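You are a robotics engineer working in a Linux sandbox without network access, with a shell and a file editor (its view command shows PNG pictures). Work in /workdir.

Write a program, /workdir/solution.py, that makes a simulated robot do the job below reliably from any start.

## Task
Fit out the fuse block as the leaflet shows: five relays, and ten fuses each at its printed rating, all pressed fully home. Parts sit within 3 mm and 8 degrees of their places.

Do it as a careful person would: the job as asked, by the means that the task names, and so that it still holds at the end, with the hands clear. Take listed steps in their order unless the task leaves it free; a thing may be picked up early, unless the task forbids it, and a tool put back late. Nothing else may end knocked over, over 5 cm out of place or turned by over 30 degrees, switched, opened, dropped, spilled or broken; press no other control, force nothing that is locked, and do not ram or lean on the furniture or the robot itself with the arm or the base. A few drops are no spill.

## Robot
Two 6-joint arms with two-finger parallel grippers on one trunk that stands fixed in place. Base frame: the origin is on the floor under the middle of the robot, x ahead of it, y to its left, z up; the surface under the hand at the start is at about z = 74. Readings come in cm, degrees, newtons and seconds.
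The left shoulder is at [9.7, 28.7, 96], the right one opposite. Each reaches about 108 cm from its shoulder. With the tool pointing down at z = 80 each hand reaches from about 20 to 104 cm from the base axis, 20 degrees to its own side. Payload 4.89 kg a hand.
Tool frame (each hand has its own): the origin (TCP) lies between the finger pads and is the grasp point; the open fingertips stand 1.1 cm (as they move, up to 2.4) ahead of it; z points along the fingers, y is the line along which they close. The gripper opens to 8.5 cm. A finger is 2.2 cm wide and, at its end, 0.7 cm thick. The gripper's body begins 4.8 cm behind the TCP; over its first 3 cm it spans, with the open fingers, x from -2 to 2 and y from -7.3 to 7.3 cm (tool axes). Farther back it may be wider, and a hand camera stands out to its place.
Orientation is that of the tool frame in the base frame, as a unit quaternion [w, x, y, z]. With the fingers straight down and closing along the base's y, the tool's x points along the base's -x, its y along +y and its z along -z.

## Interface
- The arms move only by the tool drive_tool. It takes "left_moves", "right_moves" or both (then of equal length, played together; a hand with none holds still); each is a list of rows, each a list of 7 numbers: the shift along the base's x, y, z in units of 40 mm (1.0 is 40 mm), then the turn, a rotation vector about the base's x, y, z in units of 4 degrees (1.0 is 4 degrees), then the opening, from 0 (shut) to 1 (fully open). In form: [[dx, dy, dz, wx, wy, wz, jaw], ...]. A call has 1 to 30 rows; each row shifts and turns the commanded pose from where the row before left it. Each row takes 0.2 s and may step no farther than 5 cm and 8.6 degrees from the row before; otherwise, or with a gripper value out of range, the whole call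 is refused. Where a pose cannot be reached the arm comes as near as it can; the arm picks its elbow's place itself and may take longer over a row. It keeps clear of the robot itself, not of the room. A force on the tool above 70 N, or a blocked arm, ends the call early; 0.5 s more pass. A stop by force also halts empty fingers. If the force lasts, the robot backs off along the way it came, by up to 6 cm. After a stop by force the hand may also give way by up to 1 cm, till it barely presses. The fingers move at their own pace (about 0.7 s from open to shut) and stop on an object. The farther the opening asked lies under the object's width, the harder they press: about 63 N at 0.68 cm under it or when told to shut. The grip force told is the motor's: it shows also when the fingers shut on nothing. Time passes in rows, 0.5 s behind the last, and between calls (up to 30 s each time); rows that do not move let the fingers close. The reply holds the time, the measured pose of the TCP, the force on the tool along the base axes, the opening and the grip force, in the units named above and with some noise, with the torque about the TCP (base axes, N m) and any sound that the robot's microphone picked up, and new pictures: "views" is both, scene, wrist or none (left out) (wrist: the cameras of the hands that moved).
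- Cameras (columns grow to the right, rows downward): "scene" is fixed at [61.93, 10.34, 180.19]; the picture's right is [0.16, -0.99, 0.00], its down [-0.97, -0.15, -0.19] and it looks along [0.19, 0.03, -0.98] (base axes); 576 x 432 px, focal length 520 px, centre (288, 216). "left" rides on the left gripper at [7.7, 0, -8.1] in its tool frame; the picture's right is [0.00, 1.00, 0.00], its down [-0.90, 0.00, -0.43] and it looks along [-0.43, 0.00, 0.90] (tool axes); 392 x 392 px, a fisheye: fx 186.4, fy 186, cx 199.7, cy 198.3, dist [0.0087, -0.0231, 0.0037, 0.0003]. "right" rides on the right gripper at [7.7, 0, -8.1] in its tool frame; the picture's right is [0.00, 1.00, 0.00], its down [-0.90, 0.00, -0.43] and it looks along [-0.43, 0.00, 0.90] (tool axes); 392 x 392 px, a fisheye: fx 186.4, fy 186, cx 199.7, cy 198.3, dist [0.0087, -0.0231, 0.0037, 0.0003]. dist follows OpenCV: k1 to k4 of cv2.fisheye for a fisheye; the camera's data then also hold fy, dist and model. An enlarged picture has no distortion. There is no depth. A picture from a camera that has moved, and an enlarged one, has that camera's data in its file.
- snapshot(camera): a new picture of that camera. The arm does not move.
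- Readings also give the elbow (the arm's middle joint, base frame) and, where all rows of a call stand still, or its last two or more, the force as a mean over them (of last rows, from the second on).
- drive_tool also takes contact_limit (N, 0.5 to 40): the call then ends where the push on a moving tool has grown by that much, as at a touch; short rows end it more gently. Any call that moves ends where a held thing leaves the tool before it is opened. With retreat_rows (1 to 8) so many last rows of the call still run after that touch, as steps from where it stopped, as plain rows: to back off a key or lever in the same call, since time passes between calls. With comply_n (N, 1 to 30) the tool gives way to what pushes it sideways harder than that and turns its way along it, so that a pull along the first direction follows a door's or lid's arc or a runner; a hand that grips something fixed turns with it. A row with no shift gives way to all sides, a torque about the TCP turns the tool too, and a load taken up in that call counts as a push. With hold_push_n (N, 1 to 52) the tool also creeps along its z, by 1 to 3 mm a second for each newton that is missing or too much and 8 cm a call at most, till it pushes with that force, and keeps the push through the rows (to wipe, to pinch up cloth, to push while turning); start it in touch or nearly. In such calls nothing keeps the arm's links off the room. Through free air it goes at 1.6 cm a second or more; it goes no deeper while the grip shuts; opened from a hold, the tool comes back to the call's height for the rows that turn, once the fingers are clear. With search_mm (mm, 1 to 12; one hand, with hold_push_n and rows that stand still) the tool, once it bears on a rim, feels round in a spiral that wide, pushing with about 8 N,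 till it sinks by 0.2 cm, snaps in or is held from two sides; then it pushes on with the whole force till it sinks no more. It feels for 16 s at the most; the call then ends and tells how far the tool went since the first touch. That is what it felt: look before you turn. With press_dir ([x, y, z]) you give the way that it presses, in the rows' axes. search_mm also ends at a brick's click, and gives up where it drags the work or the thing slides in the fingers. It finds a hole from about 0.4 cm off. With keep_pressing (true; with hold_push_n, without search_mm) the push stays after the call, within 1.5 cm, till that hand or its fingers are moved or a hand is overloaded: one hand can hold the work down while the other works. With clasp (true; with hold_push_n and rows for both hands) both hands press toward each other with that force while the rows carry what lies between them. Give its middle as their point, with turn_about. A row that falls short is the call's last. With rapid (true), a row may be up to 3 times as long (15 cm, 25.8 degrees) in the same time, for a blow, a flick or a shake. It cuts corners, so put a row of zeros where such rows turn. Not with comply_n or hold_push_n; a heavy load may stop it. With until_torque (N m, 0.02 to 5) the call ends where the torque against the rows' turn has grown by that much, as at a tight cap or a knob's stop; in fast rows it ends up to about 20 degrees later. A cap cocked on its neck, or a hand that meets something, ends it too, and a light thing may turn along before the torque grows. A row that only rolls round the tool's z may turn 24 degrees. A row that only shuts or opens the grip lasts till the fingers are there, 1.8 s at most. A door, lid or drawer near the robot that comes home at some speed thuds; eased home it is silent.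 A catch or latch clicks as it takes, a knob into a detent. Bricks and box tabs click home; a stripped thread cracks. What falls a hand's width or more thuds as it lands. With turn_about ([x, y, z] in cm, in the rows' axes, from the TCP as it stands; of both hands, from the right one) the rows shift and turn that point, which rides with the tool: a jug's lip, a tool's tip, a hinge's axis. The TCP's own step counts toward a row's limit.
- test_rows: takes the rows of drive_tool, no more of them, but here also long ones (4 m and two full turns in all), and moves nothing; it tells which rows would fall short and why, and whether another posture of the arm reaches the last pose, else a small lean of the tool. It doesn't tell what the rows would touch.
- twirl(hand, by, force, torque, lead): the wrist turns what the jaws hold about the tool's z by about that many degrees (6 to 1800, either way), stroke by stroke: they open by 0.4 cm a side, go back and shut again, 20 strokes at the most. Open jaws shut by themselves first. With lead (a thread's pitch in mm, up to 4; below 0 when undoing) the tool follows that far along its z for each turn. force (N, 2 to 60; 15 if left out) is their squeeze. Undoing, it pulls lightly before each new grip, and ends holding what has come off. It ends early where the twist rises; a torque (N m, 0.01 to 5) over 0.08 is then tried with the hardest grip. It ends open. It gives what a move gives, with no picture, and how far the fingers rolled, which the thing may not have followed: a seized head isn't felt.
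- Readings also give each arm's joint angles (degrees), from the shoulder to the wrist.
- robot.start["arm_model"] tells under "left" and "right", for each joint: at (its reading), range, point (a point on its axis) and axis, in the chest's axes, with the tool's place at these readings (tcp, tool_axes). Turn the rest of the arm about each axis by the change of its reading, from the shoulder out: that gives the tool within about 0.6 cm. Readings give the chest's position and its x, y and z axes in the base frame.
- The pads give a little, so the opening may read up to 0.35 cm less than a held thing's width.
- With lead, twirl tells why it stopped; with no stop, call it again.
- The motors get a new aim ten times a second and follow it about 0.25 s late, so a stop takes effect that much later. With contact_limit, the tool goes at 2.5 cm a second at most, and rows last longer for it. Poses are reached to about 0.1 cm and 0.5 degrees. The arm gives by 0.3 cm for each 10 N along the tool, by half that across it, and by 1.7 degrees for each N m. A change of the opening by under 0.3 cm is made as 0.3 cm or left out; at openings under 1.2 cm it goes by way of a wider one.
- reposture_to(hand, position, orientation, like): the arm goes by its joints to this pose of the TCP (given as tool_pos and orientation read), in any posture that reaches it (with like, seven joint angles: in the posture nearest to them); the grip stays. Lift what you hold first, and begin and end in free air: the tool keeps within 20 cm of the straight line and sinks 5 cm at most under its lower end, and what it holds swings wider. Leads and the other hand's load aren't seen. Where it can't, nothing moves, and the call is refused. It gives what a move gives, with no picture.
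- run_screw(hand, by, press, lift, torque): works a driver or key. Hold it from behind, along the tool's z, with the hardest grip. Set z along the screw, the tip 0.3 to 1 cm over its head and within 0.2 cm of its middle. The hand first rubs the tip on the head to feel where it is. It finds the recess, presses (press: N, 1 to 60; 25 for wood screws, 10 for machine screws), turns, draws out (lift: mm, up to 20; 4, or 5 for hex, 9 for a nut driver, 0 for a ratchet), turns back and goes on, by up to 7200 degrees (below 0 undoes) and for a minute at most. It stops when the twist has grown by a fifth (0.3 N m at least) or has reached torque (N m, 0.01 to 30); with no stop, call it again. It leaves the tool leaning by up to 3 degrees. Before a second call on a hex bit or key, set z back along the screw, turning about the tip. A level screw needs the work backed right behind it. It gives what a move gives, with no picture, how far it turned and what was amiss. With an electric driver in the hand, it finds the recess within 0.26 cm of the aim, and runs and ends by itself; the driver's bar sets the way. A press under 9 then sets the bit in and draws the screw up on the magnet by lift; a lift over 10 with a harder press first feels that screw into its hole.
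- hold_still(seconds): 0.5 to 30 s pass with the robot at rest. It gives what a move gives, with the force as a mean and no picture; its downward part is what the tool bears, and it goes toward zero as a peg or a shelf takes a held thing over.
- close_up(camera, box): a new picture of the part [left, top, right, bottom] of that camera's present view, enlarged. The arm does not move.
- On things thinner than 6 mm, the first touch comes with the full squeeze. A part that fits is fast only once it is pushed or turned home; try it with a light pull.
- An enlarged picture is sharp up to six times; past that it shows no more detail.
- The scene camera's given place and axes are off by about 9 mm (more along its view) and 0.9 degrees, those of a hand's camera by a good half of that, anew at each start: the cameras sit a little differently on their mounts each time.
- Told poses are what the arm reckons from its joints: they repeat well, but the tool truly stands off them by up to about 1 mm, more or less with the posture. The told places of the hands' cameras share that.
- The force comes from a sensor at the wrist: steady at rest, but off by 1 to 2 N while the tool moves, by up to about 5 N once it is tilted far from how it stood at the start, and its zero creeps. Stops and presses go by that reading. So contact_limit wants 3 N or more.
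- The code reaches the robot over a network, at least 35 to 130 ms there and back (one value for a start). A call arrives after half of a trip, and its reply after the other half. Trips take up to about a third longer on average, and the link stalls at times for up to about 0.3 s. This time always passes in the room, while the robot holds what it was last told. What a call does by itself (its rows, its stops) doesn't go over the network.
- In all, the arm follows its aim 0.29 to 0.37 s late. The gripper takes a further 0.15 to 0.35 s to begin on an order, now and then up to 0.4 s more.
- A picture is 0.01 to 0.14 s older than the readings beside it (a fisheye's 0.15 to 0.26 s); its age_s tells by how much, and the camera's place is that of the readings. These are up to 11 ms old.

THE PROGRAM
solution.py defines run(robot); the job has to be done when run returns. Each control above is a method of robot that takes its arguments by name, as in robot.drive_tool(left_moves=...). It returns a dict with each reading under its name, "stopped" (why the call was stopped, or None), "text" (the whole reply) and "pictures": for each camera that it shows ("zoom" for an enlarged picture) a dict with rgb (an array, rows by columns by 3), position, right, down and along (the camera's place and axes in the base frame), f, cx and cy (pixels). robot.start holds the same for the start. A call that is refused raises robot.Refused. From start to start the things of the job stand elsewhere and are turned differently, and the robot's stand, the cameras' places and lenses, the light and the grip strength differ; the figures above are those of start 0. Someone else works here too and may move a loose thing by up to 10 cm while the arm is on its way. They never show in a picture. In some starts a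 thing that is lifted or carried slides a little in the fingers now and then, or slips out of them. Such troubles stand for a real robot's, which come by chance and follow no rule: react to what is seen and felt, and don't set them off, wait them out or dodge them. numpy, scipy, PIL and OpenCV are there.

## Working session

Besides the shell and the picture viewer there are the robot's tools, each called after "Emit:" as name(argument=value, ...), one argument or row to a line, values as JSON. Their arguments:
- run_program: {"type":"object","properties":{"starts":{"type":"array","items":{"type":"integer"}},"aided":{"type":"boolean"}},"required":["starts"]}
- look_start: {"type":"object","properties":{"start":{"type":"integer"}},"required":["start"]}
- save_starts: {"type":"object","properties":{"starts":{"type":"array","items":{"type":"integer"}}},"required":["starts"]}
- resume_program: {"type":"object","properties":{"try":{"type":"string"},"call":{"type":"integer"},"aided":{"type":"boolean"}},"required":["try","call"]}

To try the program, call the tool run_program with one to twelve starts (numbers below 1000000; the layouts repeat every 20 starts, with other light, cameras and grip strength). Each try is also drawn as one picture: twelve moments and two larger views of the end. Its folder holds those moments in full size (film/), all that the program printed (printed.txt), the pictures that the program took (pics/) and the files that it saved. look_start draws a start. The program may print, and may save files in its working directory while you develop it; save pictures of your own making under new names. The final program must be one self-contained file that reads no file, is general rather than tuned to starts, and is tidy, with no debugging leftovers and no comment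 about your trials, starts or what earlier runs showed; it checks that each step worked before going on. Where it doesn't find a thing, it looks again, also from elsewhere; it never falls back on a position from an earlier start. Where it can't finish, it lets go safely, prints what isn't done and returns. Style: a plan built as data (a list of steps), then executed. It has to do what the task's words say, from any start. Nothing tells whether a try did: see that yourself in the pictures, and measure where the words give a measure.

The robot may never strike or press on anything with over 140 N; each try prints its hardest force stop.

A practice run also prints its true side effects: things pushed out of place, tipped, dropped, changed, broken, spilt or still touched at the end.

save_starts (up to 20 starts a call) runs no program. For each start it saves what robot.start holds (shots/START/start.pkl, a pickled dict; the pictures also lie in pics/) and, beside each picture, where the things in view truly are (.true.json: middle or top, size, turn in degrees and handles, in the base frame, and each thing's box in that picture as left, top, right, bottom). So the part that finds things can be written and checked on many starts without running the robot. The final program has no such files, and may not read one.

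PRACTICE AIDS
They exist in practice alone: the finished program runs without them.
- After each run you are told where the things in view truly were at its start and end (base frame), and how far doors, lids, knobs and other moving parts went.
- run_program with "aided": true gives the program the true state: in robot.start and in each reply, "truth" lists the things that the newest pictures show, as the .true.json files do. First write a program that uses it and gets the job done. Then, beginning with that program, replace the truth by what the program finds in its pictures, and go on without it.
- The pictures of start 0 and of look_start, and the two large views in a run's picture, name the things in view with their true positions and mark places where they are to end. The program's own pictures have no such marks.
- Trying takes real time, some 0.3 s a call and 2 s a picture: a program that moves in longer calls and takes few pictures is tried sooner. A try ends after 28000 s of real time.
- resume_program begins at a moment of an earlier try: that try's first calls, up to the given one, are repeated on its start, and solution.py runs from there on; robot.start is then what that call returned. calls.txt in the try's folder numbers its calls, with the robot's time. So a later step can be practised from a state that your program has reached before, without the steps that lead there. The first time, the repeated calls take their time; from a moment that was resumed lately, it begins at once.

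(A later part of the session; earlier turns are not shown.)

View /workdir/v/a.png

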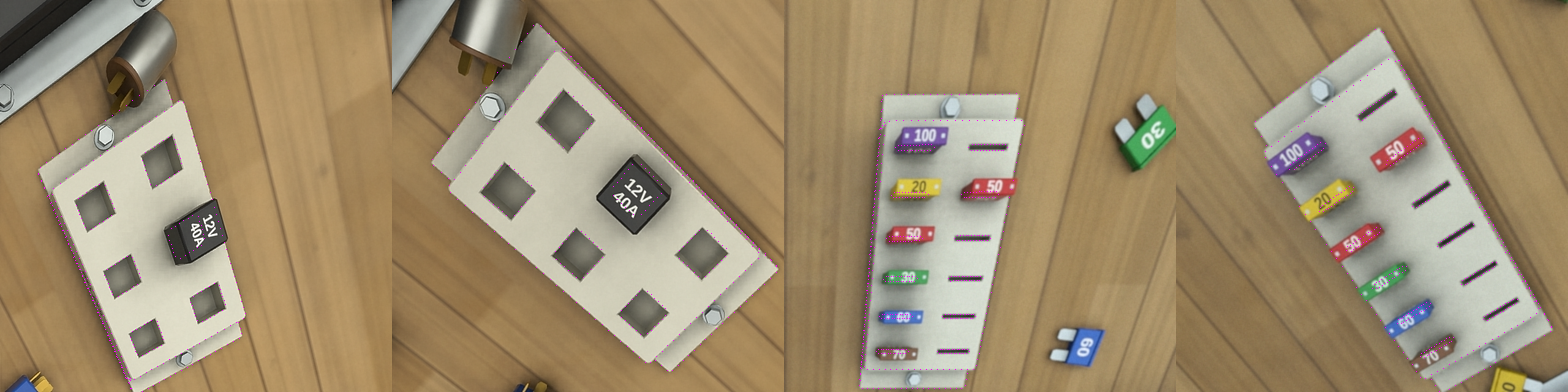

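```bash
cd /workdir; python build.py; wc -l final.py src/*.py; cat solution.py; diff -r src src_015 | grep -v '^Only' | head -300
```

```text
unused ['run'] twice ['boxes', 'LABELS']
2069 lines; 0 over 130; note 0
  2068 final.py
   285 src/bench.py
     9 src/data.py
    73 src/dev.py
     9 src/ed.py
   118 src/fit0.py
   112 src/hand.py
   230 src/job.py
   148 src/kin.py
    25 src/look.py
    28 src/mock.py
   258 src/moves.py
   122 src/parts.py
   201 src/planner.py
   114 src/reach.py
   198 src/shapes.py
    30 src/show.py
    23 src/state.py
   174 src/stock.py
    75 src/trial.py
   239 src/vision.py
    16 src/world.py
  4555 total
import sys; sys.path.insert(0,'/workdir/src')
from trial import *
def run(robot): trial(robot)
diff -r src/bench.py src_015/bench.py
33,39d32
< def fit_rack(view, shape, T):
<     """A rack's pose, from a rough one and a close picture, and how well it fits."""
<     _, T = search(view.square_on(T, 13, 0.07), shape, turned(T, range(-4, 5)), 1.5)[0]
<     T, agreement = fit_pose(view, shape, T, (0.15, 0.15, 0.01, 0.02, 0.02, 1))
<     return level(T), agreement
< 
< 
51c44,45
<         self.racks = {}
---
>         self.racks = {"holder": pose(p=(0, RACK_OFFSET, RACK_HEIGHT - BLOCK_HEIGHT)),
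>                       "tray": pose(p=(0, -RACK_OFFSET, RACK_HEIGHT - BLOCK_HEIGHT))}
67,68c61,62
<         for name in ("block", *self.racks):
<             frame, (height, half, flange, bolts) = self.fixture(name), FIXTURE_SIZES[name]
---
>         for name, height, half, flange, bolts in FIXTURE_SIZES:
>             frame = self.fixture(name)
213,233d206
< 
<     def spot_rack(self, rack, hand, view, frame):
<         """The pose at which a rack fits a wide picture best, anywhere round a frame."""
<         flat, blinds = view.square_on(frame, 32, 0.25), self.fixture_boxes() + self.leaflet_boxes()
<         unlike_wood = -looks(flat, hand.wood)["wood"]
<         return search(flat, RACK_SHAPES[rack], turned(frame, range(-90, 90, 3)), 20, unlike_wood, blinds=blinds)[0][1]
< 
<     def find_rack(self, rack, side):
<         """Finds a rack on a hand's side of the block: roughly from high up, then by its holes from near by."""
<         hand, shape = self.hands[side], RACK_SHAPES[rack]
<         for x, y in ((-4, 26), (-14, 36), (10, 36), (-14, 14)):
<             frame = self.block @ pose(p=(x, y if side == "left" else -y, RACK_HEIGHT - BLOCK_HEIGHT))
<             self.look_from(hand, frame[:3, 3], 38)
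<             T = self.spot_rack(rack, hand, hand.overview(), frame)
<             self.look_from(hand, T[:3, 3], 26)
<             T, agreement = fit_rack(hand.close_up(T[:3, 3], 11), shape, T)
<             self.note("info", None, "RACK", rack, round(agreement, 2), (inv(self.block) @ T)[[0, 1, 2, 1], [3, 3, 3, 0]].round(3))  # build: drop
<             if agreement > 0.4:
<                 self.racks[rack] = inv(self.block) @ T
<                 return
<         raise Trouble(f"the {rack} isn't to be seen")
diff -r src/job.py src_015/job.py
65,66c65
<         tops = sorted((apply(self.fixture(name), (x * deep, y * wide, 1.0))
<                        for name, (_, _, (deep, wide), _) in FIXTURE_SIZES.items()
---
>         tops = sorted((apply(self.fixture(name), (x * deep, y * wide, 1.0)) for name, _, _, (deep, wide), _ in FIXTURE_SIZES
116c115
<             on_block = (np.abs(apply(inv(self.block), part.middle)[:2]) < FIXTURE_SIZES["block"][1]).all()
---
>             on_block = (np.abs(apply(inv(self.block), part.middle)[:2]) < FIXTURE_SIZES[0][2]).all()
208c207
<                  ("find_leaflet", "left"), ("find_rack", "holder", "left"), ("find_rack", "tray", "right"), ("survey",)]
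---
>                  ("find_leaflet", "left"), ("survey",)]
diff -r src/shapes.py src_015/shapes.py
136a137
> RACK_OFFSET = 29.2
142,145c143,146
< # Each fixture's height, the half sizes of its body and of its flange, and its bolts.
< FIXTURE_SIZES = {"block": (BLOCK_HEIGHT, (6.2, 14.1), (6.3, 16.5), list(itertools.product((5, -5), (15.4, -15.4)))),
<                  "holder": (RACK_HEIGHT, (4.65, 7.9), (4.65, 9.7), [(0, 9.1), (0, -9.1)]),
<                  "tray": (RACK_HEIGHT, (4.8, 7.45), (4.8, 9.2), [(0, 8.5), (0, -8.5)])}
---
> # Name, height, half size of the body and of the flange, and the bolts.
> FIXTURE_SIZES = [("block", BLOCK_HEIGHT, (6.2, 14.1), (6.3, 16.5), list(itertools.product((5, -5), (15.4, -15.4)))),
>                  ("holder", RACK_HEIGHT, (4.65, 7.9), (4.65, 9.7), [(0, 9.1), (0, -9.1)]),
>                  ("tray", RACK_HEIGHT, (4.8, 7.45), (4.8, 9.2), [(0, 8.5), (0, -8.5)])]
153,156d153
< RACK_SHAPES = {"holder": Shape([cuboid((-4.65, -7.9, -1.45), (4.65, 7.9, 0)), cuboid((-4.65, -9.7, -1.73), (4.65, 9.7, -1.45))],
<                                extra=[hollow(x, y, 1.31, 0.15) for x, y in HOLDER_SLOTS], step=0.5),
<                "tray": Shape([cuboid((-4.8, -7.45, -1.45), (4.8, 7.45, 0)), cuboid((-4.8, -9.2, -1.73), (4.8, 9.2, -1.45))],
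<                              extra=[hollow(x, y, 1.13, 1.05, step=0.3) for x, y in TRAY_POCKETS], step=0.5)}
diff -r src/state.py src_015/state.py
7c7
<     b.block_shape=block_shape(s); b.racks=s.get('racks',{'holder':pose(p=(0,29.2,-2.65)),'tray':pose(p=(0,-29.2,-2.65))})
---
>     b.block_shape=block_shape(s)
diff -r src/trial.py src_015/trial.py
45c45
<         pickle.dump(dict(block=s.block,leaflet=s.leaflet,racks=s.racks,parts=[(p.kind,p.T,p.rest) for p in s.parts],edges=s.block_shape.edges,
---
>         pickle.dump(dict(block=s.block,leaflet=s.leaflet,parts=[(p.kind,p.T,p.rest) for p in s.parts],edges=s.block_shape.edges,
```

```bash
cd /workdir; sed -n 1,620p final.py
```

```text
"""Fits out the fuse block: five relays, then ten fuses, each pressed home in its place.

The hand cameras are first calibrated on the block's slots, and then look over the racks and the bench for the
parts. A part that lies on its side is stood up (in a rack or on the bench) and gripped anew, from above. Each
move is checked by sight and touch, and a part that is moved or dropped is looked for again. Lengths are in cm.
"""

import collections
import contextlib
import copy
import itertools

import cv2
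import numpy as np
from scipy.optimize import least_squares
from scipy.spatial import ConvexHull
from scipy.spatial.transform import Rotation

# ---------------------------------------------------------------- poses (4x4, cm)

EX, EY, EZ = np.eye(3)
DOWN = np.diag([-1.0, 1.0, -1.0])


def unit(v):
    v = np.asarray(v, float)
    return v / np.linalg.norm(v)


def rot(axis, degrees):
    return cv2.Rodrigues(unit(axis) * np.radians(degrees))[0]


def pose(R=None, p=(0, 0, 0)):
    T = np.eye(4)
    if R is not None:
        T[:3, :3] = R
    T[:3, 3] = p
    return T


def inv(T):
    return pose(T[:3, :3].T, -T[:3, :3].T @ T[:3, 3])


def apply(T, points):
    return np.asarray(points, float) @ T[:3, :3].T + T[:3, 3]


def shifted(T, d):
    return pose(T[:3, :3], T[:3, 3] + d)


def twist(v):
    """The pose of a shift (cm) and a rotation vector (rad)."""
    return pose(cv2.Rodrigues(np.asarray(v[3:6], float))[0], v[:3])


def rotvec(R):
    return Rotation.from_matrix(R).as_rotvec()


def swung(T, about, old, new):
    """The pose turned about a point by the least that takes one direction to another."""
    axis = np.cross(old, new)
    R = cv2.Rodrigues(axis / (np.linalg.norm(axis) + 1e-12) * np.arctan2(np.linalg.norm(axis), old @ new))[0]
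    return pose(R, about - R @ about) @ T


def gap(A, B):
    """Distance (cm) and angle (degrees) between two poses."""
    return np.linalg.norm(A[:3, 3] - B[:3, 3]), np.degrees(np.linalg.norm(rotvec(A[:3, :3] @ B[:3, :3].T)))


def blend(A, B, share):
    turn = cv2.Rodrigues(share * rotvec(B[:3, :3] @ A[:3, :3].T))[0]
    return pose(turn @ A[:3, :3], A[:3, 3] + share * (B[:3, 3] - A[:3, 3]))


def between(A, B, step):
    """Poses on the straight way from A to B, without A."""
    off, angle = gap(A, B)
    n = int(max(1, np.ceil(off / step), np.ceil(angle / 6)))
    return [blend(A, B, (i + 1) / n) for i in range(n)]


# ---------------------------------------------------------------- arm kinematics

class Kinematics:
    """One six-joint arm (three parallel middle joints), sized from the robot's own description."""

    def __init__(self, start, side):
        model = start["arm_model"][side]
        chest = pose(np.array(start["chest axes"]).T, start["chest position"])
        self.used = [i for i, a in enumerate(model["axis"]) if np.linalg.norm(a) > 0.5]
        self.limits = np.array(model["range"])[self.used]
        point = apply(chest, np.array(model["point"])[self.used])
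        lateral = unit(chest[:3, :3] @ model["axis"][self.used[1]])
        tool_z = unit(chest[:3, :3] @ model["tool_axes"][2])
        tcp = apply(chest, model["tcp"])
        wrist_axis = unit(chest[:3, :3] @ model["axis"][self.used[4]])

        def across(d):
            return np.linalg.norm(d - lateral * (d @ lateral))

        self.mirror = np.array([1.0, 1.0 if side == "right" else -1.0, 1.0])
        self.base = point[0]
        self.upper, self.fore = across(point[2] - point[1]), across(point[3] - point[2])
        self.offset = abs((point[4] - point[0]) @ lateral)
        self.wrist = abs((tcp - point[4]) @ wrist_axis)
        self.hand = (tcp - point[4]) @ tool_z

    def fk(self, q):
        """Tool poses (n, 4, 4) for joint angles (n, 6)."""
        q = np.radians(np.atleast_2d(q))
        pitch = q[:, 1] + q[:, 2] - q[:, 3]
        swing = Rotation.from_euler("z", q[:, :1]).as_matrix()
        R = swing @ Rotation.from_euler("YXZ", np.c_[pitch, np.pi / 2 - q[:, 4], -q[:, 5]]).as_matrix() @ DOWN
        R = R * self.mirror[:, None] * self.mirror
        T = np.tile(np.eye(4), (len(q), 1, 1))
        T[:, :3, :3] = R
        T[:, :3, 3] = self.joints(np.degrees(q))[:, -1] + self.hand * R[:, :, 2]
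        return T

    def joints(self, q):
        """Elbow, first, second and third wrist joint (n, 4, 3)."""
        q = np.radians(np.atleast_2d(q))
        a, b, pitch = q[:, 1], q[:, 1] + q[:, 2], q[:, 1] + q[:, 2] - q[:, 3]
        zero = np.zeros(len(q))
        elbow = self.upper * np.c_[np.sin(a), zero, np.cos(a)]
        first = elbow + self.fore * np.c_[np.sin(b), zero, np.cos(b)]
        second = first + self.offset * EY
        third = second + self.wrist * np.c_[np.cos(pitch), zero, -np.sin(pitch)]
        swing = Rotation.from_euler("z", q[:, :1]).as_matrix()
        local = np.stack([elbow, first, second, third], 1)
        return self.base + np.einsum("nij,nkj->nki", swing, local) * self.mirror

    def ik(self, T):
        """Elbow-up joint angles (n, 6) for tool poses, and how far each stays from the arm's limits (degrees)."""
        T = np.asarray(T).reshape(-1, 4, 4)
        R = T[:, :3, :3] * self.mirror[:, None] * self.mirror
        w = (T[:, :3, 3] - self.hand * T[:, :3, 2] - self.base) * self.mirror
        radius = np.maximum(np.hypot(w[:, 0], w[:, 1]), self.offset + 1e-3)
        swing = np.arctan2(w[:, 1], w[:, 0]) - np.arcsin(self.offset / radius)
        M = Rotation.from_euler("z", -swing[:, None]).as_matrix() @ R @ DOWN
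        pitch = np.arctan2(M[:, 0, 2], M[:, 2, 2])
        lean = np.arcsin(np.clip(-M[:, 1, 2], -1, 1))
        roll = np.arctan2(M[:, 1, 0], M[:, 1, 1])
        r = np.sqrt(radius ** 2 - self.offset ** 2) - self.wrist * np.cos(pitch)
        h = w[:, 2] + self.wrist * np.sin(pitch)
        bend = np.arccos(np.clip((r * r + h * h - self.upper ** 2 - self.fore ** 2) / (2 * self.upper * self.fore), -1, 1))
        lift = np.arctan2(r, h) - np.arctan2(self.fore * np.sin(bend), self.upper + self.fore * np.cos(bend))
        q = np.degrees(np.c_[swing, lift, bend, lift + bend - pitch, np.pi / 2 - lean, -roll])
        room = np.minimum(q - self.limits[:, 0], self.limits[:, 1] - q).min(1)
        return q, np.minimum(room, 75.0 - np.abs(q[:, 4] - 90.0))


# ---------------------------------------------------------------- shapes (cm)

CORNERS = np.array(list(itertools.product((1.0, -1.0), repeat=3)))


def cuboid(low, high, bevel=0.0):
    middle, half = np.add(high, low) / 2, np.subtract(high, low) / 2
    if not bevel:
        return middle + CORNERS * half
    return middle + np.concatenate([CORNERS * (half - bevel * (1 - e)) for e in np.eye(3)])


def blade(x, half_width, length):
    outline = ((half_width, 0.0), (half_width, 0.15 - length), (half_width - 0.12, -length))
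    return np.array([(x + s * a, t * 0.04, z) for a, z in outline for s in (1, -1) for t in (1, -1)])


def drum(*rings):
    angles = np.radians(np.arange(0, 360, 10))
    return np.array([(r * np.cos(a), r * np.sin(a), z) for r, z in rings for a in angles])


def marks(points, tangents, contrast=1):
    """Edge rows for lines on an upward face; with contrast, it is brighter to the right of each tangent."""
    up = np.tile(EZ, (len(points), 1))
    return np.c_[points, tangents, up, 0 * up, np.full(len(points), contrast)]


def hollow(x, y, half_x, half_y, z=0.0, step=0.2, contrast=1):
    """Edge rows for the rim of a rectangle in an upward face; with contrast, of a dark one."""
    points, tangents = [], []
    for tangent, length, away in ((EX, half_x, half_y), (EY, half_y, half_x), (-EX, half_x, half_y), (-EY, half_y, half_x)):
        n = max(1, int(2 * length / step) - 1)
        for t in np.linspace(-length, length, n + 2)[1:-1]:
            points.append(np.array([x, y, z]) + t * tangent + away * np.cross(tangent, EZ))
            tangents.append(tangent)
    return marks(np.array(points), np.array(tangents), contrast)


class Shape:
    """Convex solids (the body, then the metal pins) and points along their edges.

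    An edge row holds a point, the tangent, the normals of the two faces that meet there, and whether the
    way of the contrast is known.
    """

    def __init__(self, body, pins=(), extra=(), step=0.16, exact_pins=True):
        self.body, self.pins = list(body), list(pins)
        self.planes, rows = [], list(extra)
        for corners in self.body + self.pins * exact_pins:
            hull = ConvexHull(corners)
            self.planes.append(np.unique(hull.equations.round(5), axis=0))
            normals = hull.equations[:, :3]
            for face, k in itertools.product(range(len(normals)), range(3)):
                other = hull.neighbors[face, k]
                a, b = corners[np.delete(hull.simplices[face], k)]
                length = np.linalg.norm(b - a)
                if other > face and normals[face] @ normals[other] < 0.9999 and length > 0.17:
                    n = int(np.ceil(length / step - 0.3)) or 1
                    points = a + (b - a) * (np.arange(n)[:, None] + 0.5) / n
                    rows.append(np.c_[points, np.tile(np.r_[(b - a) / length, normals[face], normals[other], 0], (n, 1))])
        self.edges = np.concatenate(rows)
        self.corners = np.concatenate(self.body + self.pins)
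        self.middle = (self.corners.max(0) + self.corners.min(0)) / 2

    def boxes(self, T):
        return [Box(T, np.concatenate(solids).min(0), np.concatenate(solids).max(0)) for solids in (self.body, self.pins)]

    def resting(self, R, point):
        """The pose in which the shape, turned by R, stands on a level surface with its middle over a point."""
        corners = self.corners @ R.T
        return pose(R, point - np.r_[(R @ self.middle)[:2], corners[:, 2].min()])

    def printed(self, rows):
        other = copy.copy(self)
        other.edges = np.concatenate([self.edges, rows])
        return other

    def seen_edges(self, T, eye, blinds=()):
        """The edge rows that an eye sees of the shape at T, past the boxes given."""
        local = apply(inv(T), eye)
        e = self.edges
        a, b = ((local - e[:, :3]) * e[:, 6:9]).sum(1), ((local - e[:, :3]) * e[:, 9:12]).sum(1)
        sharp = (e[:, 6:9] * e[:, 9:12]).sum(1) < 0.8
        end_on = np.abs(((local - e[:, :3]) * e[:, 3:6]).sum(1)) > 0.95 * np.linalg.norm(local - e[:, :3], axis=1)
        e = e[(np.maximum(a, b) > 0) & (sharp | (a * b < 0)) & ~end_on]
        for planes in self.planes:
            e = e[~behind(e[:, :3], local, planes, -0.012)]
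        for box in blinds:
            e = e[~behind(apply(T, e[:, :3]), eye, box.planes(), 0.05)]
        return e


def behind(points, eye, planes, grow=0.0):
    """Which points a convex solid hides from an eye."""
    a = points @ planes[:, :3].T + planes[:, 3] - grow
    b = planes[:, :3] @ eye + planes[:, 3] - grow
    t = a / (a - b + 1e-12)
    enter, leave = np.where(a > b, t, 0.0).max(1, initial=0.0), np.where(a <= b, t, 1.0).min(1, initial=1.0)
    return enter < leave


class Box:
    """A box in a frame, with the room that the hand should leave round it."""

    def __init__(self, frame, low, high, berth=0.0):
        self.T = frame @ pose(p=np.add(high, low) / 2)
        self.half = np.abs(np.subtract(high, low)) / 2
        self.berth = berth

    def moved(self, T):
        return Box(T @ self.T, -self.half, self.half, self.berth)

    def corners(self):
        return apply(self.T, CORNERS * self.half)

    def planes(self):
        normals = np.r_[self.T[:3, :3].T, -self.T[:3, :3].T]
        return np.c_[normals, -normals @ self.T[:3, 3] - np.tile(self.half, 2)]


# ---------------------------------------------------------------- the parts; z = 0 is the face that seats

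TEST_POINTS = [hollow(x, 0, 0.105, 0.105, 2.19, 0.06, contrast=0) for x in (1.14, -1.14)]
FUSE = Shape([cuboid((-1.4, -0.39, 0), (1.4, 0.39, 2.05), 0.08), cuboid((-1.45, -0.44, 1.94), (1.45, 0.44, 2.14))],
             [blade(x, 0.405, 1.27) for x in (0.81, -0.81)], TEST_POINTS, step=0.12)
RELAY_PINS = ((0, 0.84, 0), (0, -0.84, 0), (0.84, 0, 90), (-0.7, 0, 0))
PIN_BUNDLE = [cuboid((-0.9, -0.9, -1.1), (0.9, 0.9, 0))]
CUBE = Shape([cuboid((-1.4, -1.4, 0), (1.4, 1.4, 2.6), 0.15)], PIN_BUNDLE, exact_pins=False)
CAN = Shape([drum((1.46, 0.3), (1.46, 2.98), (1.343, 3.2)), drum((1.5, 0), (1.5, 0.3))], PIN_BUNDLE, exact_pins=False)

# ---------------------------------------------------------------- the fixtures; z = 0 is the face that parts rest on

BLOCK_HEIGHT, RACK_HEIGHT = 4.38, 1.73
FUSE_SEATS = [(-2.2, (4.5 - i) * 2.6) for i in range(10)]
RELAY_SEATS = [(3.4, (2 - i) * 5.2) for i in range(5)]
HOLDER_SLOTS = [(x, (2.5 - i) * 2.6) for x in (2.5, -2.5) for i in range(6)]
TRAY_POCKETS = [(x, (1 - i) * 5.0) for x in (2.5, -2.5) for i in range(3)]

# Each fixture's height, the half sizes of its body and of its flange, and its bolts.
FIXTURE_SIZES = {"block": (BLOCK_HEIGHT, (6.2, 14.1), (6.3, 16.5), list(itertools.product((5, -5), (15.4, -15.4)))),
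                 "holder": (RACK_HEIGHT, (4.65, 7.9), (4.65, 9.7), [(0, 9.1), (0, -9.1)]),
                 "tray": (RACK_HEIGHT, (4.8, 7.45), (4.8, 9.2), [(0, 8.5), (0, -8.5)])}

BLOCK_SLOTS = [(x + dx, y, 0.418, 0.077) for x, y in FUSE_SEATS for dx in (0.81, -0.81)] + [
    (x + dx, y + dy, *((0.077, 0.332) if turn else (0.332, 0.077))) for x, y in RELAY_SEATS for dx, dy, turn in RELAY_PINS]
BLOCK_RIMS = [hollow(x, y, a + flare, b + flare, z, 0.25) for x, y, a, b in BLOCK_SLOTS for flare, z in ((0.12, 0), (0, -0.14))]
BLOCK_PRINT_Z = -0.12
BLOCK_OUTLINE = Shape([cuboid((-6.1, -14.1, -4.1), (6.1, 14.1, BLOCK_PRINT_Z))], step=0.4)
BLOCK = Shape([cuboid((-6.1, -14.1, -4.1), (6.1, 14.1, -0.2))], extra=BLOCK_RIMS, step=100)
RACK_SHAPES = {"holder": Shape([cuboid((-4.65, -7.9, -1.45), (4.65, 7.9, 0)), cuboid((-4.65, -9.7, -1.73), (4.65, 9.7, -1.45))],
                               extra=[hollow(x, y, 1.31, 0.15) for x, y in HOLDER_SLOTS], step=0.5),
               "tray": Shape([cuboid((-4.8, -7.45, -1.45), (4.8, 7.45, 0)), cuboid((-4.8, -9.2, -1.73), (4.8, 9.2, -1.45))],
                             extra=[hollow(x, y, 1.13, 1.05, step=0.3) for x, y in TRAY_POCKETS], step=0.5)}

LEAFLET_SIZE, LEAFLET_SLOPE = (42.0, 29.7), 64.0


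def leaflet_board(length):
    """The lowest part of the leaflet's board; the origin is the middle of the edge that it stands on."""
    return apply(pose(rot(EY, -LEAFLET_SLOPE)), cuboid((0, -LEAFLET_SIZE[0] / 2, -0.05), (length, LEAFLET_SIZE[0] / 2, 0)))


LEAFLET, LEAFLET_FOOT = (Shape([leaflet_board(length)], step=0.7) for length in (LEAFLET_SIZE[1], 9))

# ---------------------------------------------------------------- the gripper, in the tool's frame

FULL_OPENING = 8.5
PAD_HALF_WIDTH, PAD_LENGTH = 1.1, 3.75


def fingertip(opening):
    """How far the fingertips stand ahead of the TCP."""
    return np.sqrt(5.715 ** 2 - (opening / 2 - 0.5) ** 2) - 3.2


def gripper_boxes(opening, width=None):
    """The hand's boxes; with a width, the fingers fill all that they sweep between it and the opening."""
    width = opening if width is None else width
    tip, inner, outer, tool = fingertip(width), width / 2, opening / 2, np.eye(4)
    boxes = [Box(tool, (-2.0, -outer - 4.2, -4.8), (2.0, outer + 4.2, tip - 5.4), 0.2),
             Box(tool, (-2.0, -7.3, -10.2), (2.0, 7.3, -4.8), 0.3),
             Box(tool, (-5.6, -2.0, -12.2), (-3.2, 2.0, -8.3), 0.5),
             Box(pose(rot(EY, -25), (8.0, 0, -10.1)), (-1.5, -1.4, -1.3), (1.5, 1.4, 1.3), 0.4),
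             Box(pose(rot(EY, -25), (5.2, 0, -11.7)), (-1.8, -0.7, -0.5), (1.8, 0.7, 0.5), 0.4)]
    for s in (1, -1):
        boxes += [Box(tool, (-PAD_HALF_WIDTH, s * inner, tip - PAD_LENGTH), (PAD_HALF_WIDTH, s * (outer + 0.75), tip)),
                  Box(tool, (-0.75, s * (inner + 0.75), tip - 4.0), (0.75, s * (outer + 1.35), tip - 0.65)),
                  Box(tool, (-1.5, s * (inner + 0.1), tip - 5.4), (1.5, s * (outer + 3.15), tip - 3.9), 0.1)]
    return boxes


def blind_boxes(opening):
    """The boxes of the hand that stand in its own camera's picture."""
    boxes = gripper_boxes(opening)
    return boxes[:2] + boxes[5:]


# ---------------------------------------------------------------- pictures


def camera_pose(picture):
    axes = np.c_[picture["right"], picture["down"], picture["along"]]
    return pose(Rotation.from_matrix(axes).as_matrix(), picture["position"])


def project(lens, local):
    """Array indices (column, row) of points given in a camera's frame."""
    xy, z = local[..., :2], local[..., 2:]
    if lens.get("model") == "fisheye":
        r = np.linalg.norm(xy, axis=-1, keepdims=True) + 1e-9
        angle = np.minimum(np.arctan2(r, z), 1.6)
        xy = xy / r * angle * (1 + sum(k * angle ** (2 * i + 2) for i, k in enumerate(lens["dist"])))
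    else:
        xy = xy / np.maximum(z, 0.1)
    return xy * (lens["f"], lens.get("fy", lens["f"])) + (lens["cx"] - 0.5, lens["cy"] - 0.5)


class View:
    """A picture, its camera's pose, and the boxes of the hand that carries the camera."""

    def __init__(self, picture, T, hand_boxes=(), inside=None):
        self.lens = picture
        self.rgb = np.asarray(picture["rgb"], np.float32)
        self.smooth = cv2.GaussianBlur(self.rgb, (0, 0), 0.7)
        self.T, self.eye = T, T[:3, 3]
        self.hand_boxes = list(hand_boxes)
        self.inside = np.ones(self.rgb.shape[:2], np.uint8) if inside is None else inside

    def pixel(self, points):
        return project(self.lens, apply(inv(self.T), points))

    def sample(self, pixels, image=None):
        grid = pixels.reshape(len(pixels), -1, 2).astype(np.float32)
        out = cv2.remap(self.smooth if image is None else image, grid[..., 0], grid[..., 1], cv2.INTER_LINEAR)
        return out.reshape(pixels.shape[:-1] + out.shape[2:])

    def scale(self, point):
        """Pixels per cm across the line of sight at a point."""
        side = unit(np.cross(point - self.eye, self.T[:3, 1]))
        return np.linalg.norm(np.subtract(*self.pixel([point, point + 0.1 * side]))) * 10

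    def square_on(self, frame, half, step):
        """The picture as a camera in the same place would take it that faced the xy plane of a frame."""
        nx, ny = (int(h / step) for h in np.broadcast_to(half, 2))
        x, y = np.meshgrid(np.arange(-nx, nx + 1) * step, np.arange(ny, -ny - 1, -1) * step)
        pixels = self.pixel(apply(frame, np.stack([x, y, 0 * x], -1)))
        blur = 0.45 * step * self.scale(frame[:3, 3])
        source = cv2.GaussianBlur(self.rgb, (0, 0), blur) if blur > 0.5 else self.rgb
        inside = self.sample(pixels, self.inside * np.float32(1)) > 0.99
        eye = apply(inv(frame), self.eye)
        lens = dict(rgb=self.sample(pixels, source), f=eye[2] / step, cx=nx + 0.5 + eye[0] / step, cy=ny + 0.5 - eye[1] / step)
        return View(lens, pose(frame[:3, :3] * (1, -1, -1), self.eye), self.hand_boxes, inside.astype(np.uint8))

    def on_plane(self, pixels, point, normal=EZ):
        """Where the rays of a plain picture's pixels meet a plane."""
        xy = (np.asarray(pixels, float) + 0.5 - (self.lens["cx"], self.lens["cy"])) / self.lens["f"]
        rays = np.concatenate([xy, np.ones_like(xy[..., :1])], -1) @ self.T[:3, :3].T
        return self.eye + rays * (((point - self.eye) @ normal) / (rays @ normal))[..., None]

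    def cover(self, solids, grow=0):
        """Mask of a plain picture's pixels that the solids (each a set of corners) cover."""
        mask = np.zeros(self.inside.shape, np.uint8)
        for corners in solids:
            local = apply(inv(self.T), corners)
            near, far = local[local[:, 2] < 0.5], local[local[:, 2] >= 0.5]
            if len(far):
                cuts = [a + (b - a) * (0.5 - a[2]) / (b[2] - a[2]) for a in near for b in far]
                hull = cv2.convexHull(project(self.lens, np.array([*far, *cuts])).astype(np.float32))
                cv2.fillConvexPoly(mask, np.round(hull * 4).astype(np.int32), 1, shift=2)
        if grow:
            mask = cv2.dilate(mask, cv2.getStructuringElement(cv2.MORPH_ELLIPSE, (2 * grow + 1, 2 * grow + 1)))
        return mask > 0

    def free(self, boxes=(), grow=2):
        """Mask of the pixels that show neither the hand nor any of the boxes."""
        return (self.inside > 0) & ~self.cover([box.corners() for box in self.hand_boxes + list(boxes)], grow)


# ---------------------------------------------------------------- fitting a shape to a picture's edges


def edge_pixels(view, T, edges):
    """The pixels of edge rows, and the unit normals there (toward the brighter side, where that is known)."""
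    at = view.pixel(apply(T, edges[:, :3]))
    along = view.pixel(apply(T, edges[:, :3] + 0.01 * edges[:, 3:6])) - at
    along /= np.linalg.norm(along, axis=1, keepdims=True) + 1e-12
    return at, along[:, ::-1] * (-1, 1)


def nearest_edges(view, at, normals, signed, reach):
    """How far along each normal the likeliest edge lies, and how much it is to be trusted."""
    offsets = np.arange(-reach - 1, reach + 1.01, 0.5)
    line = at[:, None] + offsets[:, None] * normals[:, None]
    along = normals[:, None, ::-1] * (1, -1)
    profile = sum(view.sample(line + k * along) for k in (-1.2, 0, 1.2)) / 3
    rise = profile[:, 2:] - profile[:, :-2]
    slope = np.where(signed[:, None], rise.mean(2), np.sqrt((rise ** 2).mean(2)))
    before, here, after = slope[:, :-2], slope[:, 1:-1], slope[:, 2:]
    offsets = offsets[2:-2]
    merit = (here >= after) * (here > before) * (here > 1.2) * np.sqrt(np.abs(here)) * np.exp(-(offsets / reach) ** 2)
    i, k = np.arange(len(at)), merit.argmax(1)
    bend = np.minimum(before[i, k] - 2 * here[i, k] + after[i, k], -1e-6)
    found = merit[i, k] > 0
    offset = np.where(found, offsets[k] + 0.25 * (before[i, k] - after[i, k]) / bend, 0.0)
    return offset, found * np.minimum(1.0, here[i, k] / 5)


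def fit_pose(view, shape, T, spread, blinds=(), reach=0.15, frame=None):
    """Moves a shape's pose till its edges lie on the picture's.

    spread gives the expected error along (cm) and about (degrees) the axes of a frame; reach is how far
    off (cm) the edges may be at first. Returns the pose and the share of the edges that agree with it.
    """
    frame = pose(p=apply(T, shape.middle)) if frame is None else frame
    spread = np.r_[spread[:3], np.radians(spread[3:])]
    prior, local = np.diag(spread ** -2.0), inv(frame) @ T
    scale = view.scale(frame[:3, 3])
    finest = max(1.5, 0.035 * scale)
    widest = max(finest, reach * scale)
    size = np.array(view.inside.shape[::-1])

    def placed(x):
        return frame @ twist(x) @ local

    def visible(x):
        edges = shape.seen_edges(placed(x), view.eye, view.hand_boxes + list(blinds))
        at = view.pixel(apply(placed(x), edges[:, :3]))
        return edges[((at > widest + 2) & (at < size - widest - 3)).all(1)]

    def descend(x, edges, widths):
        for wide in widths:
            at, normals = edge_pixels(view, placed(x), edges)
            offset, trust = nearest_edges(view, at, normals, edges[:, 12] != 0, wide)
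            J = np.stack([((view.pixel(apply(placed(x + 1e-5 * e), edges[:, :3])) - at) * normals).sum(1) / 1e-5
                          for e in np.eye(6)], 1)
            step = np.zeros(6)
            for _ in range(6):
                miss = offset - J @ step
                weight = trust / (1 + (3 * miss / wide) ** 2) ** 2 / (0.7 * wide) ** 2
                step = np.linalg.solve(J.T @ (weight[:, None] * J) + prior, J.T @ (weight * offset) - prior @ x)
            x = x + step
        return float(np.mean(trust * (np.abs(miss) < 0.6 * finest))), x

    edges = visible(np.zeros(6))
    if len(edges) < 15:
        return T, 0.0
    starts = [np.zeros(6)] + [s * reach * np.eye(6)[k] for k in range(3) if spread[k] >= reach for s in (0.7, -0.7)]
    tries = [descend(x, edges, np.geomspace(widest, finest, 6)) for x in starts]
    _, x = max(tries, key=lambda result: result[0] - 0.004 * result[1] @ prior @ result[1])
    edges = visible(x)
    if len(edges) < 15:
        return T, 0.0
    score, x = descend(x, edges, (1.5 * finest, finest, finest))
    return placed(x), score


def edge_field(flat):
    """Per pixel the doubled angle of the edge there, as a vector that is near 1 long on a clear edge."""
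    image = np.log(flat.smooth + 25)
    gx, gy = cv2.Sobel(image, cv2.CV_32F, 1, 0) / 8, cv2.Sobel(image, cv2.CV_32F, 0, 1) / 8
    xx, yy, xy = (gx * gx).mean(2), (gy * gy).mean(2), (gx * gy).mean(2)
    return np.stack([xx - yy, 2 * xy], -1) / (xx + yy + 0.04 ** 2)[..., None]


def search(flat, shape, poses, radius, body=None, pins=None, blinds=()):
    """Slides a shape over a square-on picture, from each of the poses, and ranks the best place of each.

    body and pins are maps (-1 to 1) of how much each pixel looks like these. Returns (score, pose) pairs.
    """
    free = flat.free(blinds) & (cv2.erode(flat.inside, np.ones((5, 5), np.uint8)) > 0)
    blank = np.zeros(free.shape, np.float32)
    maps = np.dstack([edge_field(flat), blank if body is None else body, blank if pins is None else pins])
    maps = (maps * free[..., None]).astype(np.float32)
    normal, results = flat.T[:3, 2], []
    for T in poses:
        middle = apply(T, shape.middle)
        slide = max(1, int(radius * flat.scale(middle)))
        edges = shape.seen_edges(T, flat.eye)
        at, normals = edge_pixels(flat, T, edges)
        at = np.round(at).astype(int)
        shown = ((at >= 0) & (at < free.shape[::-1])).all(1)
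        if shown.sum() < 15:
            continue
        at, normals = at[shown], normals[shown]
        template = np.zeros(maps.shape, np.float32)
        doubled = np.c_[normals[:, 0] ** 2 - normals[:, 1] ** 2, 2 * normals[:, 0] * normals[:, 1]]
        np.add.at(template[..., :2], (at[:, 1], at[:, 0]), doubled / len(at))
        solid = flat.cover([apply(T, c) for c in shape.body])
        metal = flat.cover([apply(T, c) for c in shape.pins]) & ~solid
        rim = (cv2.dilate(solid.astype(np.uint8), np.ones((7, 7), np.uint8)) > 0) & ~solid & ~metal
        template[..., 2] = 0.6 * solid / max(1, solid.sum()) - 0.4 * rim / max(1, rim.sum())
        template[..., 3] = 0.4 * metal / max(1, metal.sum(), 0.08 * solid.sum())
        x, y, w, h = cv2.boundingRect(template.any(2).astype(np.uint8))
        padded = cv2.copyMakeBorder(maps, slide, slide, slide, slide, cv2.BORDER_CONSTANT)
        window = padded[y:y + h + 2 * slide, x:x + w + 2 * slide]
        _, score, _, best = cv2.minMaxLoc(cv2.matchTemplate(window, template[y:y + h, x:x + w], cv2.TM_CCORR))
        place = flat.on_plane(flat.pixel(middle) + np.subtract(best, slide), middle, normal)
        results.append((score, shifted(T, place - middle)))
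    return sorted(results, key=lambda result: -result[0])


def learn_print(view, T, middle, half, count):
    """Edge rows for the clearest printed edges within a rectangle on the upward face of a shape at T."""
    face = T @ pose(p=middle)
    step = 1 / view.scale(face[:3, 3])
    flat = view.square_on(face, half, step)
    grey = flat.smooth.mean(2)
    gx, gy = cv2.Sobel(grey, cv2.CV_32F, 1, 0) / 8, cv2.Sobel(grey, cv2.CV_32F, 0, 1) / 8
    slope = np.hypot(gx, gy) * cv2.erode(flat.free(grow=4).astype(np.uint8), np.ones((7, 7), np.uint8), borderValue=0)
    rows, columns = np.nonzero(slope > max(3.0, 0.45 * np.percentile(slope, 99.5)))
    if len(rows) < count:
        return np.zeros((0, 13))
    pick = np.linspace(0, len(rows) - 1, count).astype(int)
    rows, columns = rows[pick], columns[pick]
    at, normals = np.c_[columns, rows].astype(float), np.c_[gx[rows, columns], gy[rows, columns]] / slope[rows, columns, None]
    offset, trust = nearest_edges(flat, at, normals, np.ones(count, bool), 2.5)
    points = apply(inv(T), flat.on_plane(at + offset[:, None] * normals, face[:3, 3], face[:3, 2]))
    return marks(points, np.c_[normals[:, ::-1], np.zeros(count)])[trust > 0.5]


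def traced(view, shape, T, blinds=()):
    """The shape with just the edges that a picture shows of it at T, each set where the picture has it, and its print."""
    edges = shape.seen_edges(T, view.eye, view.hand_boxes + list(blinds))
    at, normals = edge_pixels(view, T, edges)
    offset, trust = nearest_edges(view, at, normals, edges[:, 12] != 0, 3.0)
    points = apply(T, edges[:, :3])
    depth = (points - view.eye) @ view.T[:3, 2]
    edges[:, :3] = apply(inv(T), points + (normals * (offset * depth / view.lens["f"])[:, None]) @ view.T[:3, :2].T)
    edges[:, 6:12] = np.r_[unit(apply(inv(T), view.eye)), 0, 0, 0]
    copied, top = copy.copy(shape), shape.corners.max(0)
    copied.planes, copied.edges = [], edges[trust > 0.5]
    if unit(apply(inv(T), view.eye) - top * EZ)[2] > 0.3:
        copied = copied.printed(learn_print(view, T, top * EZ, np.minimum(top[:2], 1.0), 80))
    return copied


# ---------------------------------------------------------------- the hands


class Trouble(Exception):
    """A step didn't work out; the caller looks again and tries anew."""


class Hand:
    """An arm with its gripper and camera.

    Rows add up from the commanded pose, so that pose is kept as aim. correction sets the camera's told place
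    right, and footing the arm's told poses, so that both arms agree on where things are.
    """

    def __init__(self, robot, side):
        self.robot, self.side = robot, side
        self.arm = Kinematics(robot.start, side)
        self.footing = np.eye(4)
        self.read(robot.start)
        self.aim, self.opening = self.measured, FULL_OPENING
        self.lens = robot.start["pictures"][side]
        self.told_mount = inv(self.measured) @ camera_pose(self.lens)
        self.correction = np.eye(4)
        self.wood = None
        self.part = self.held = self.outline = None
```

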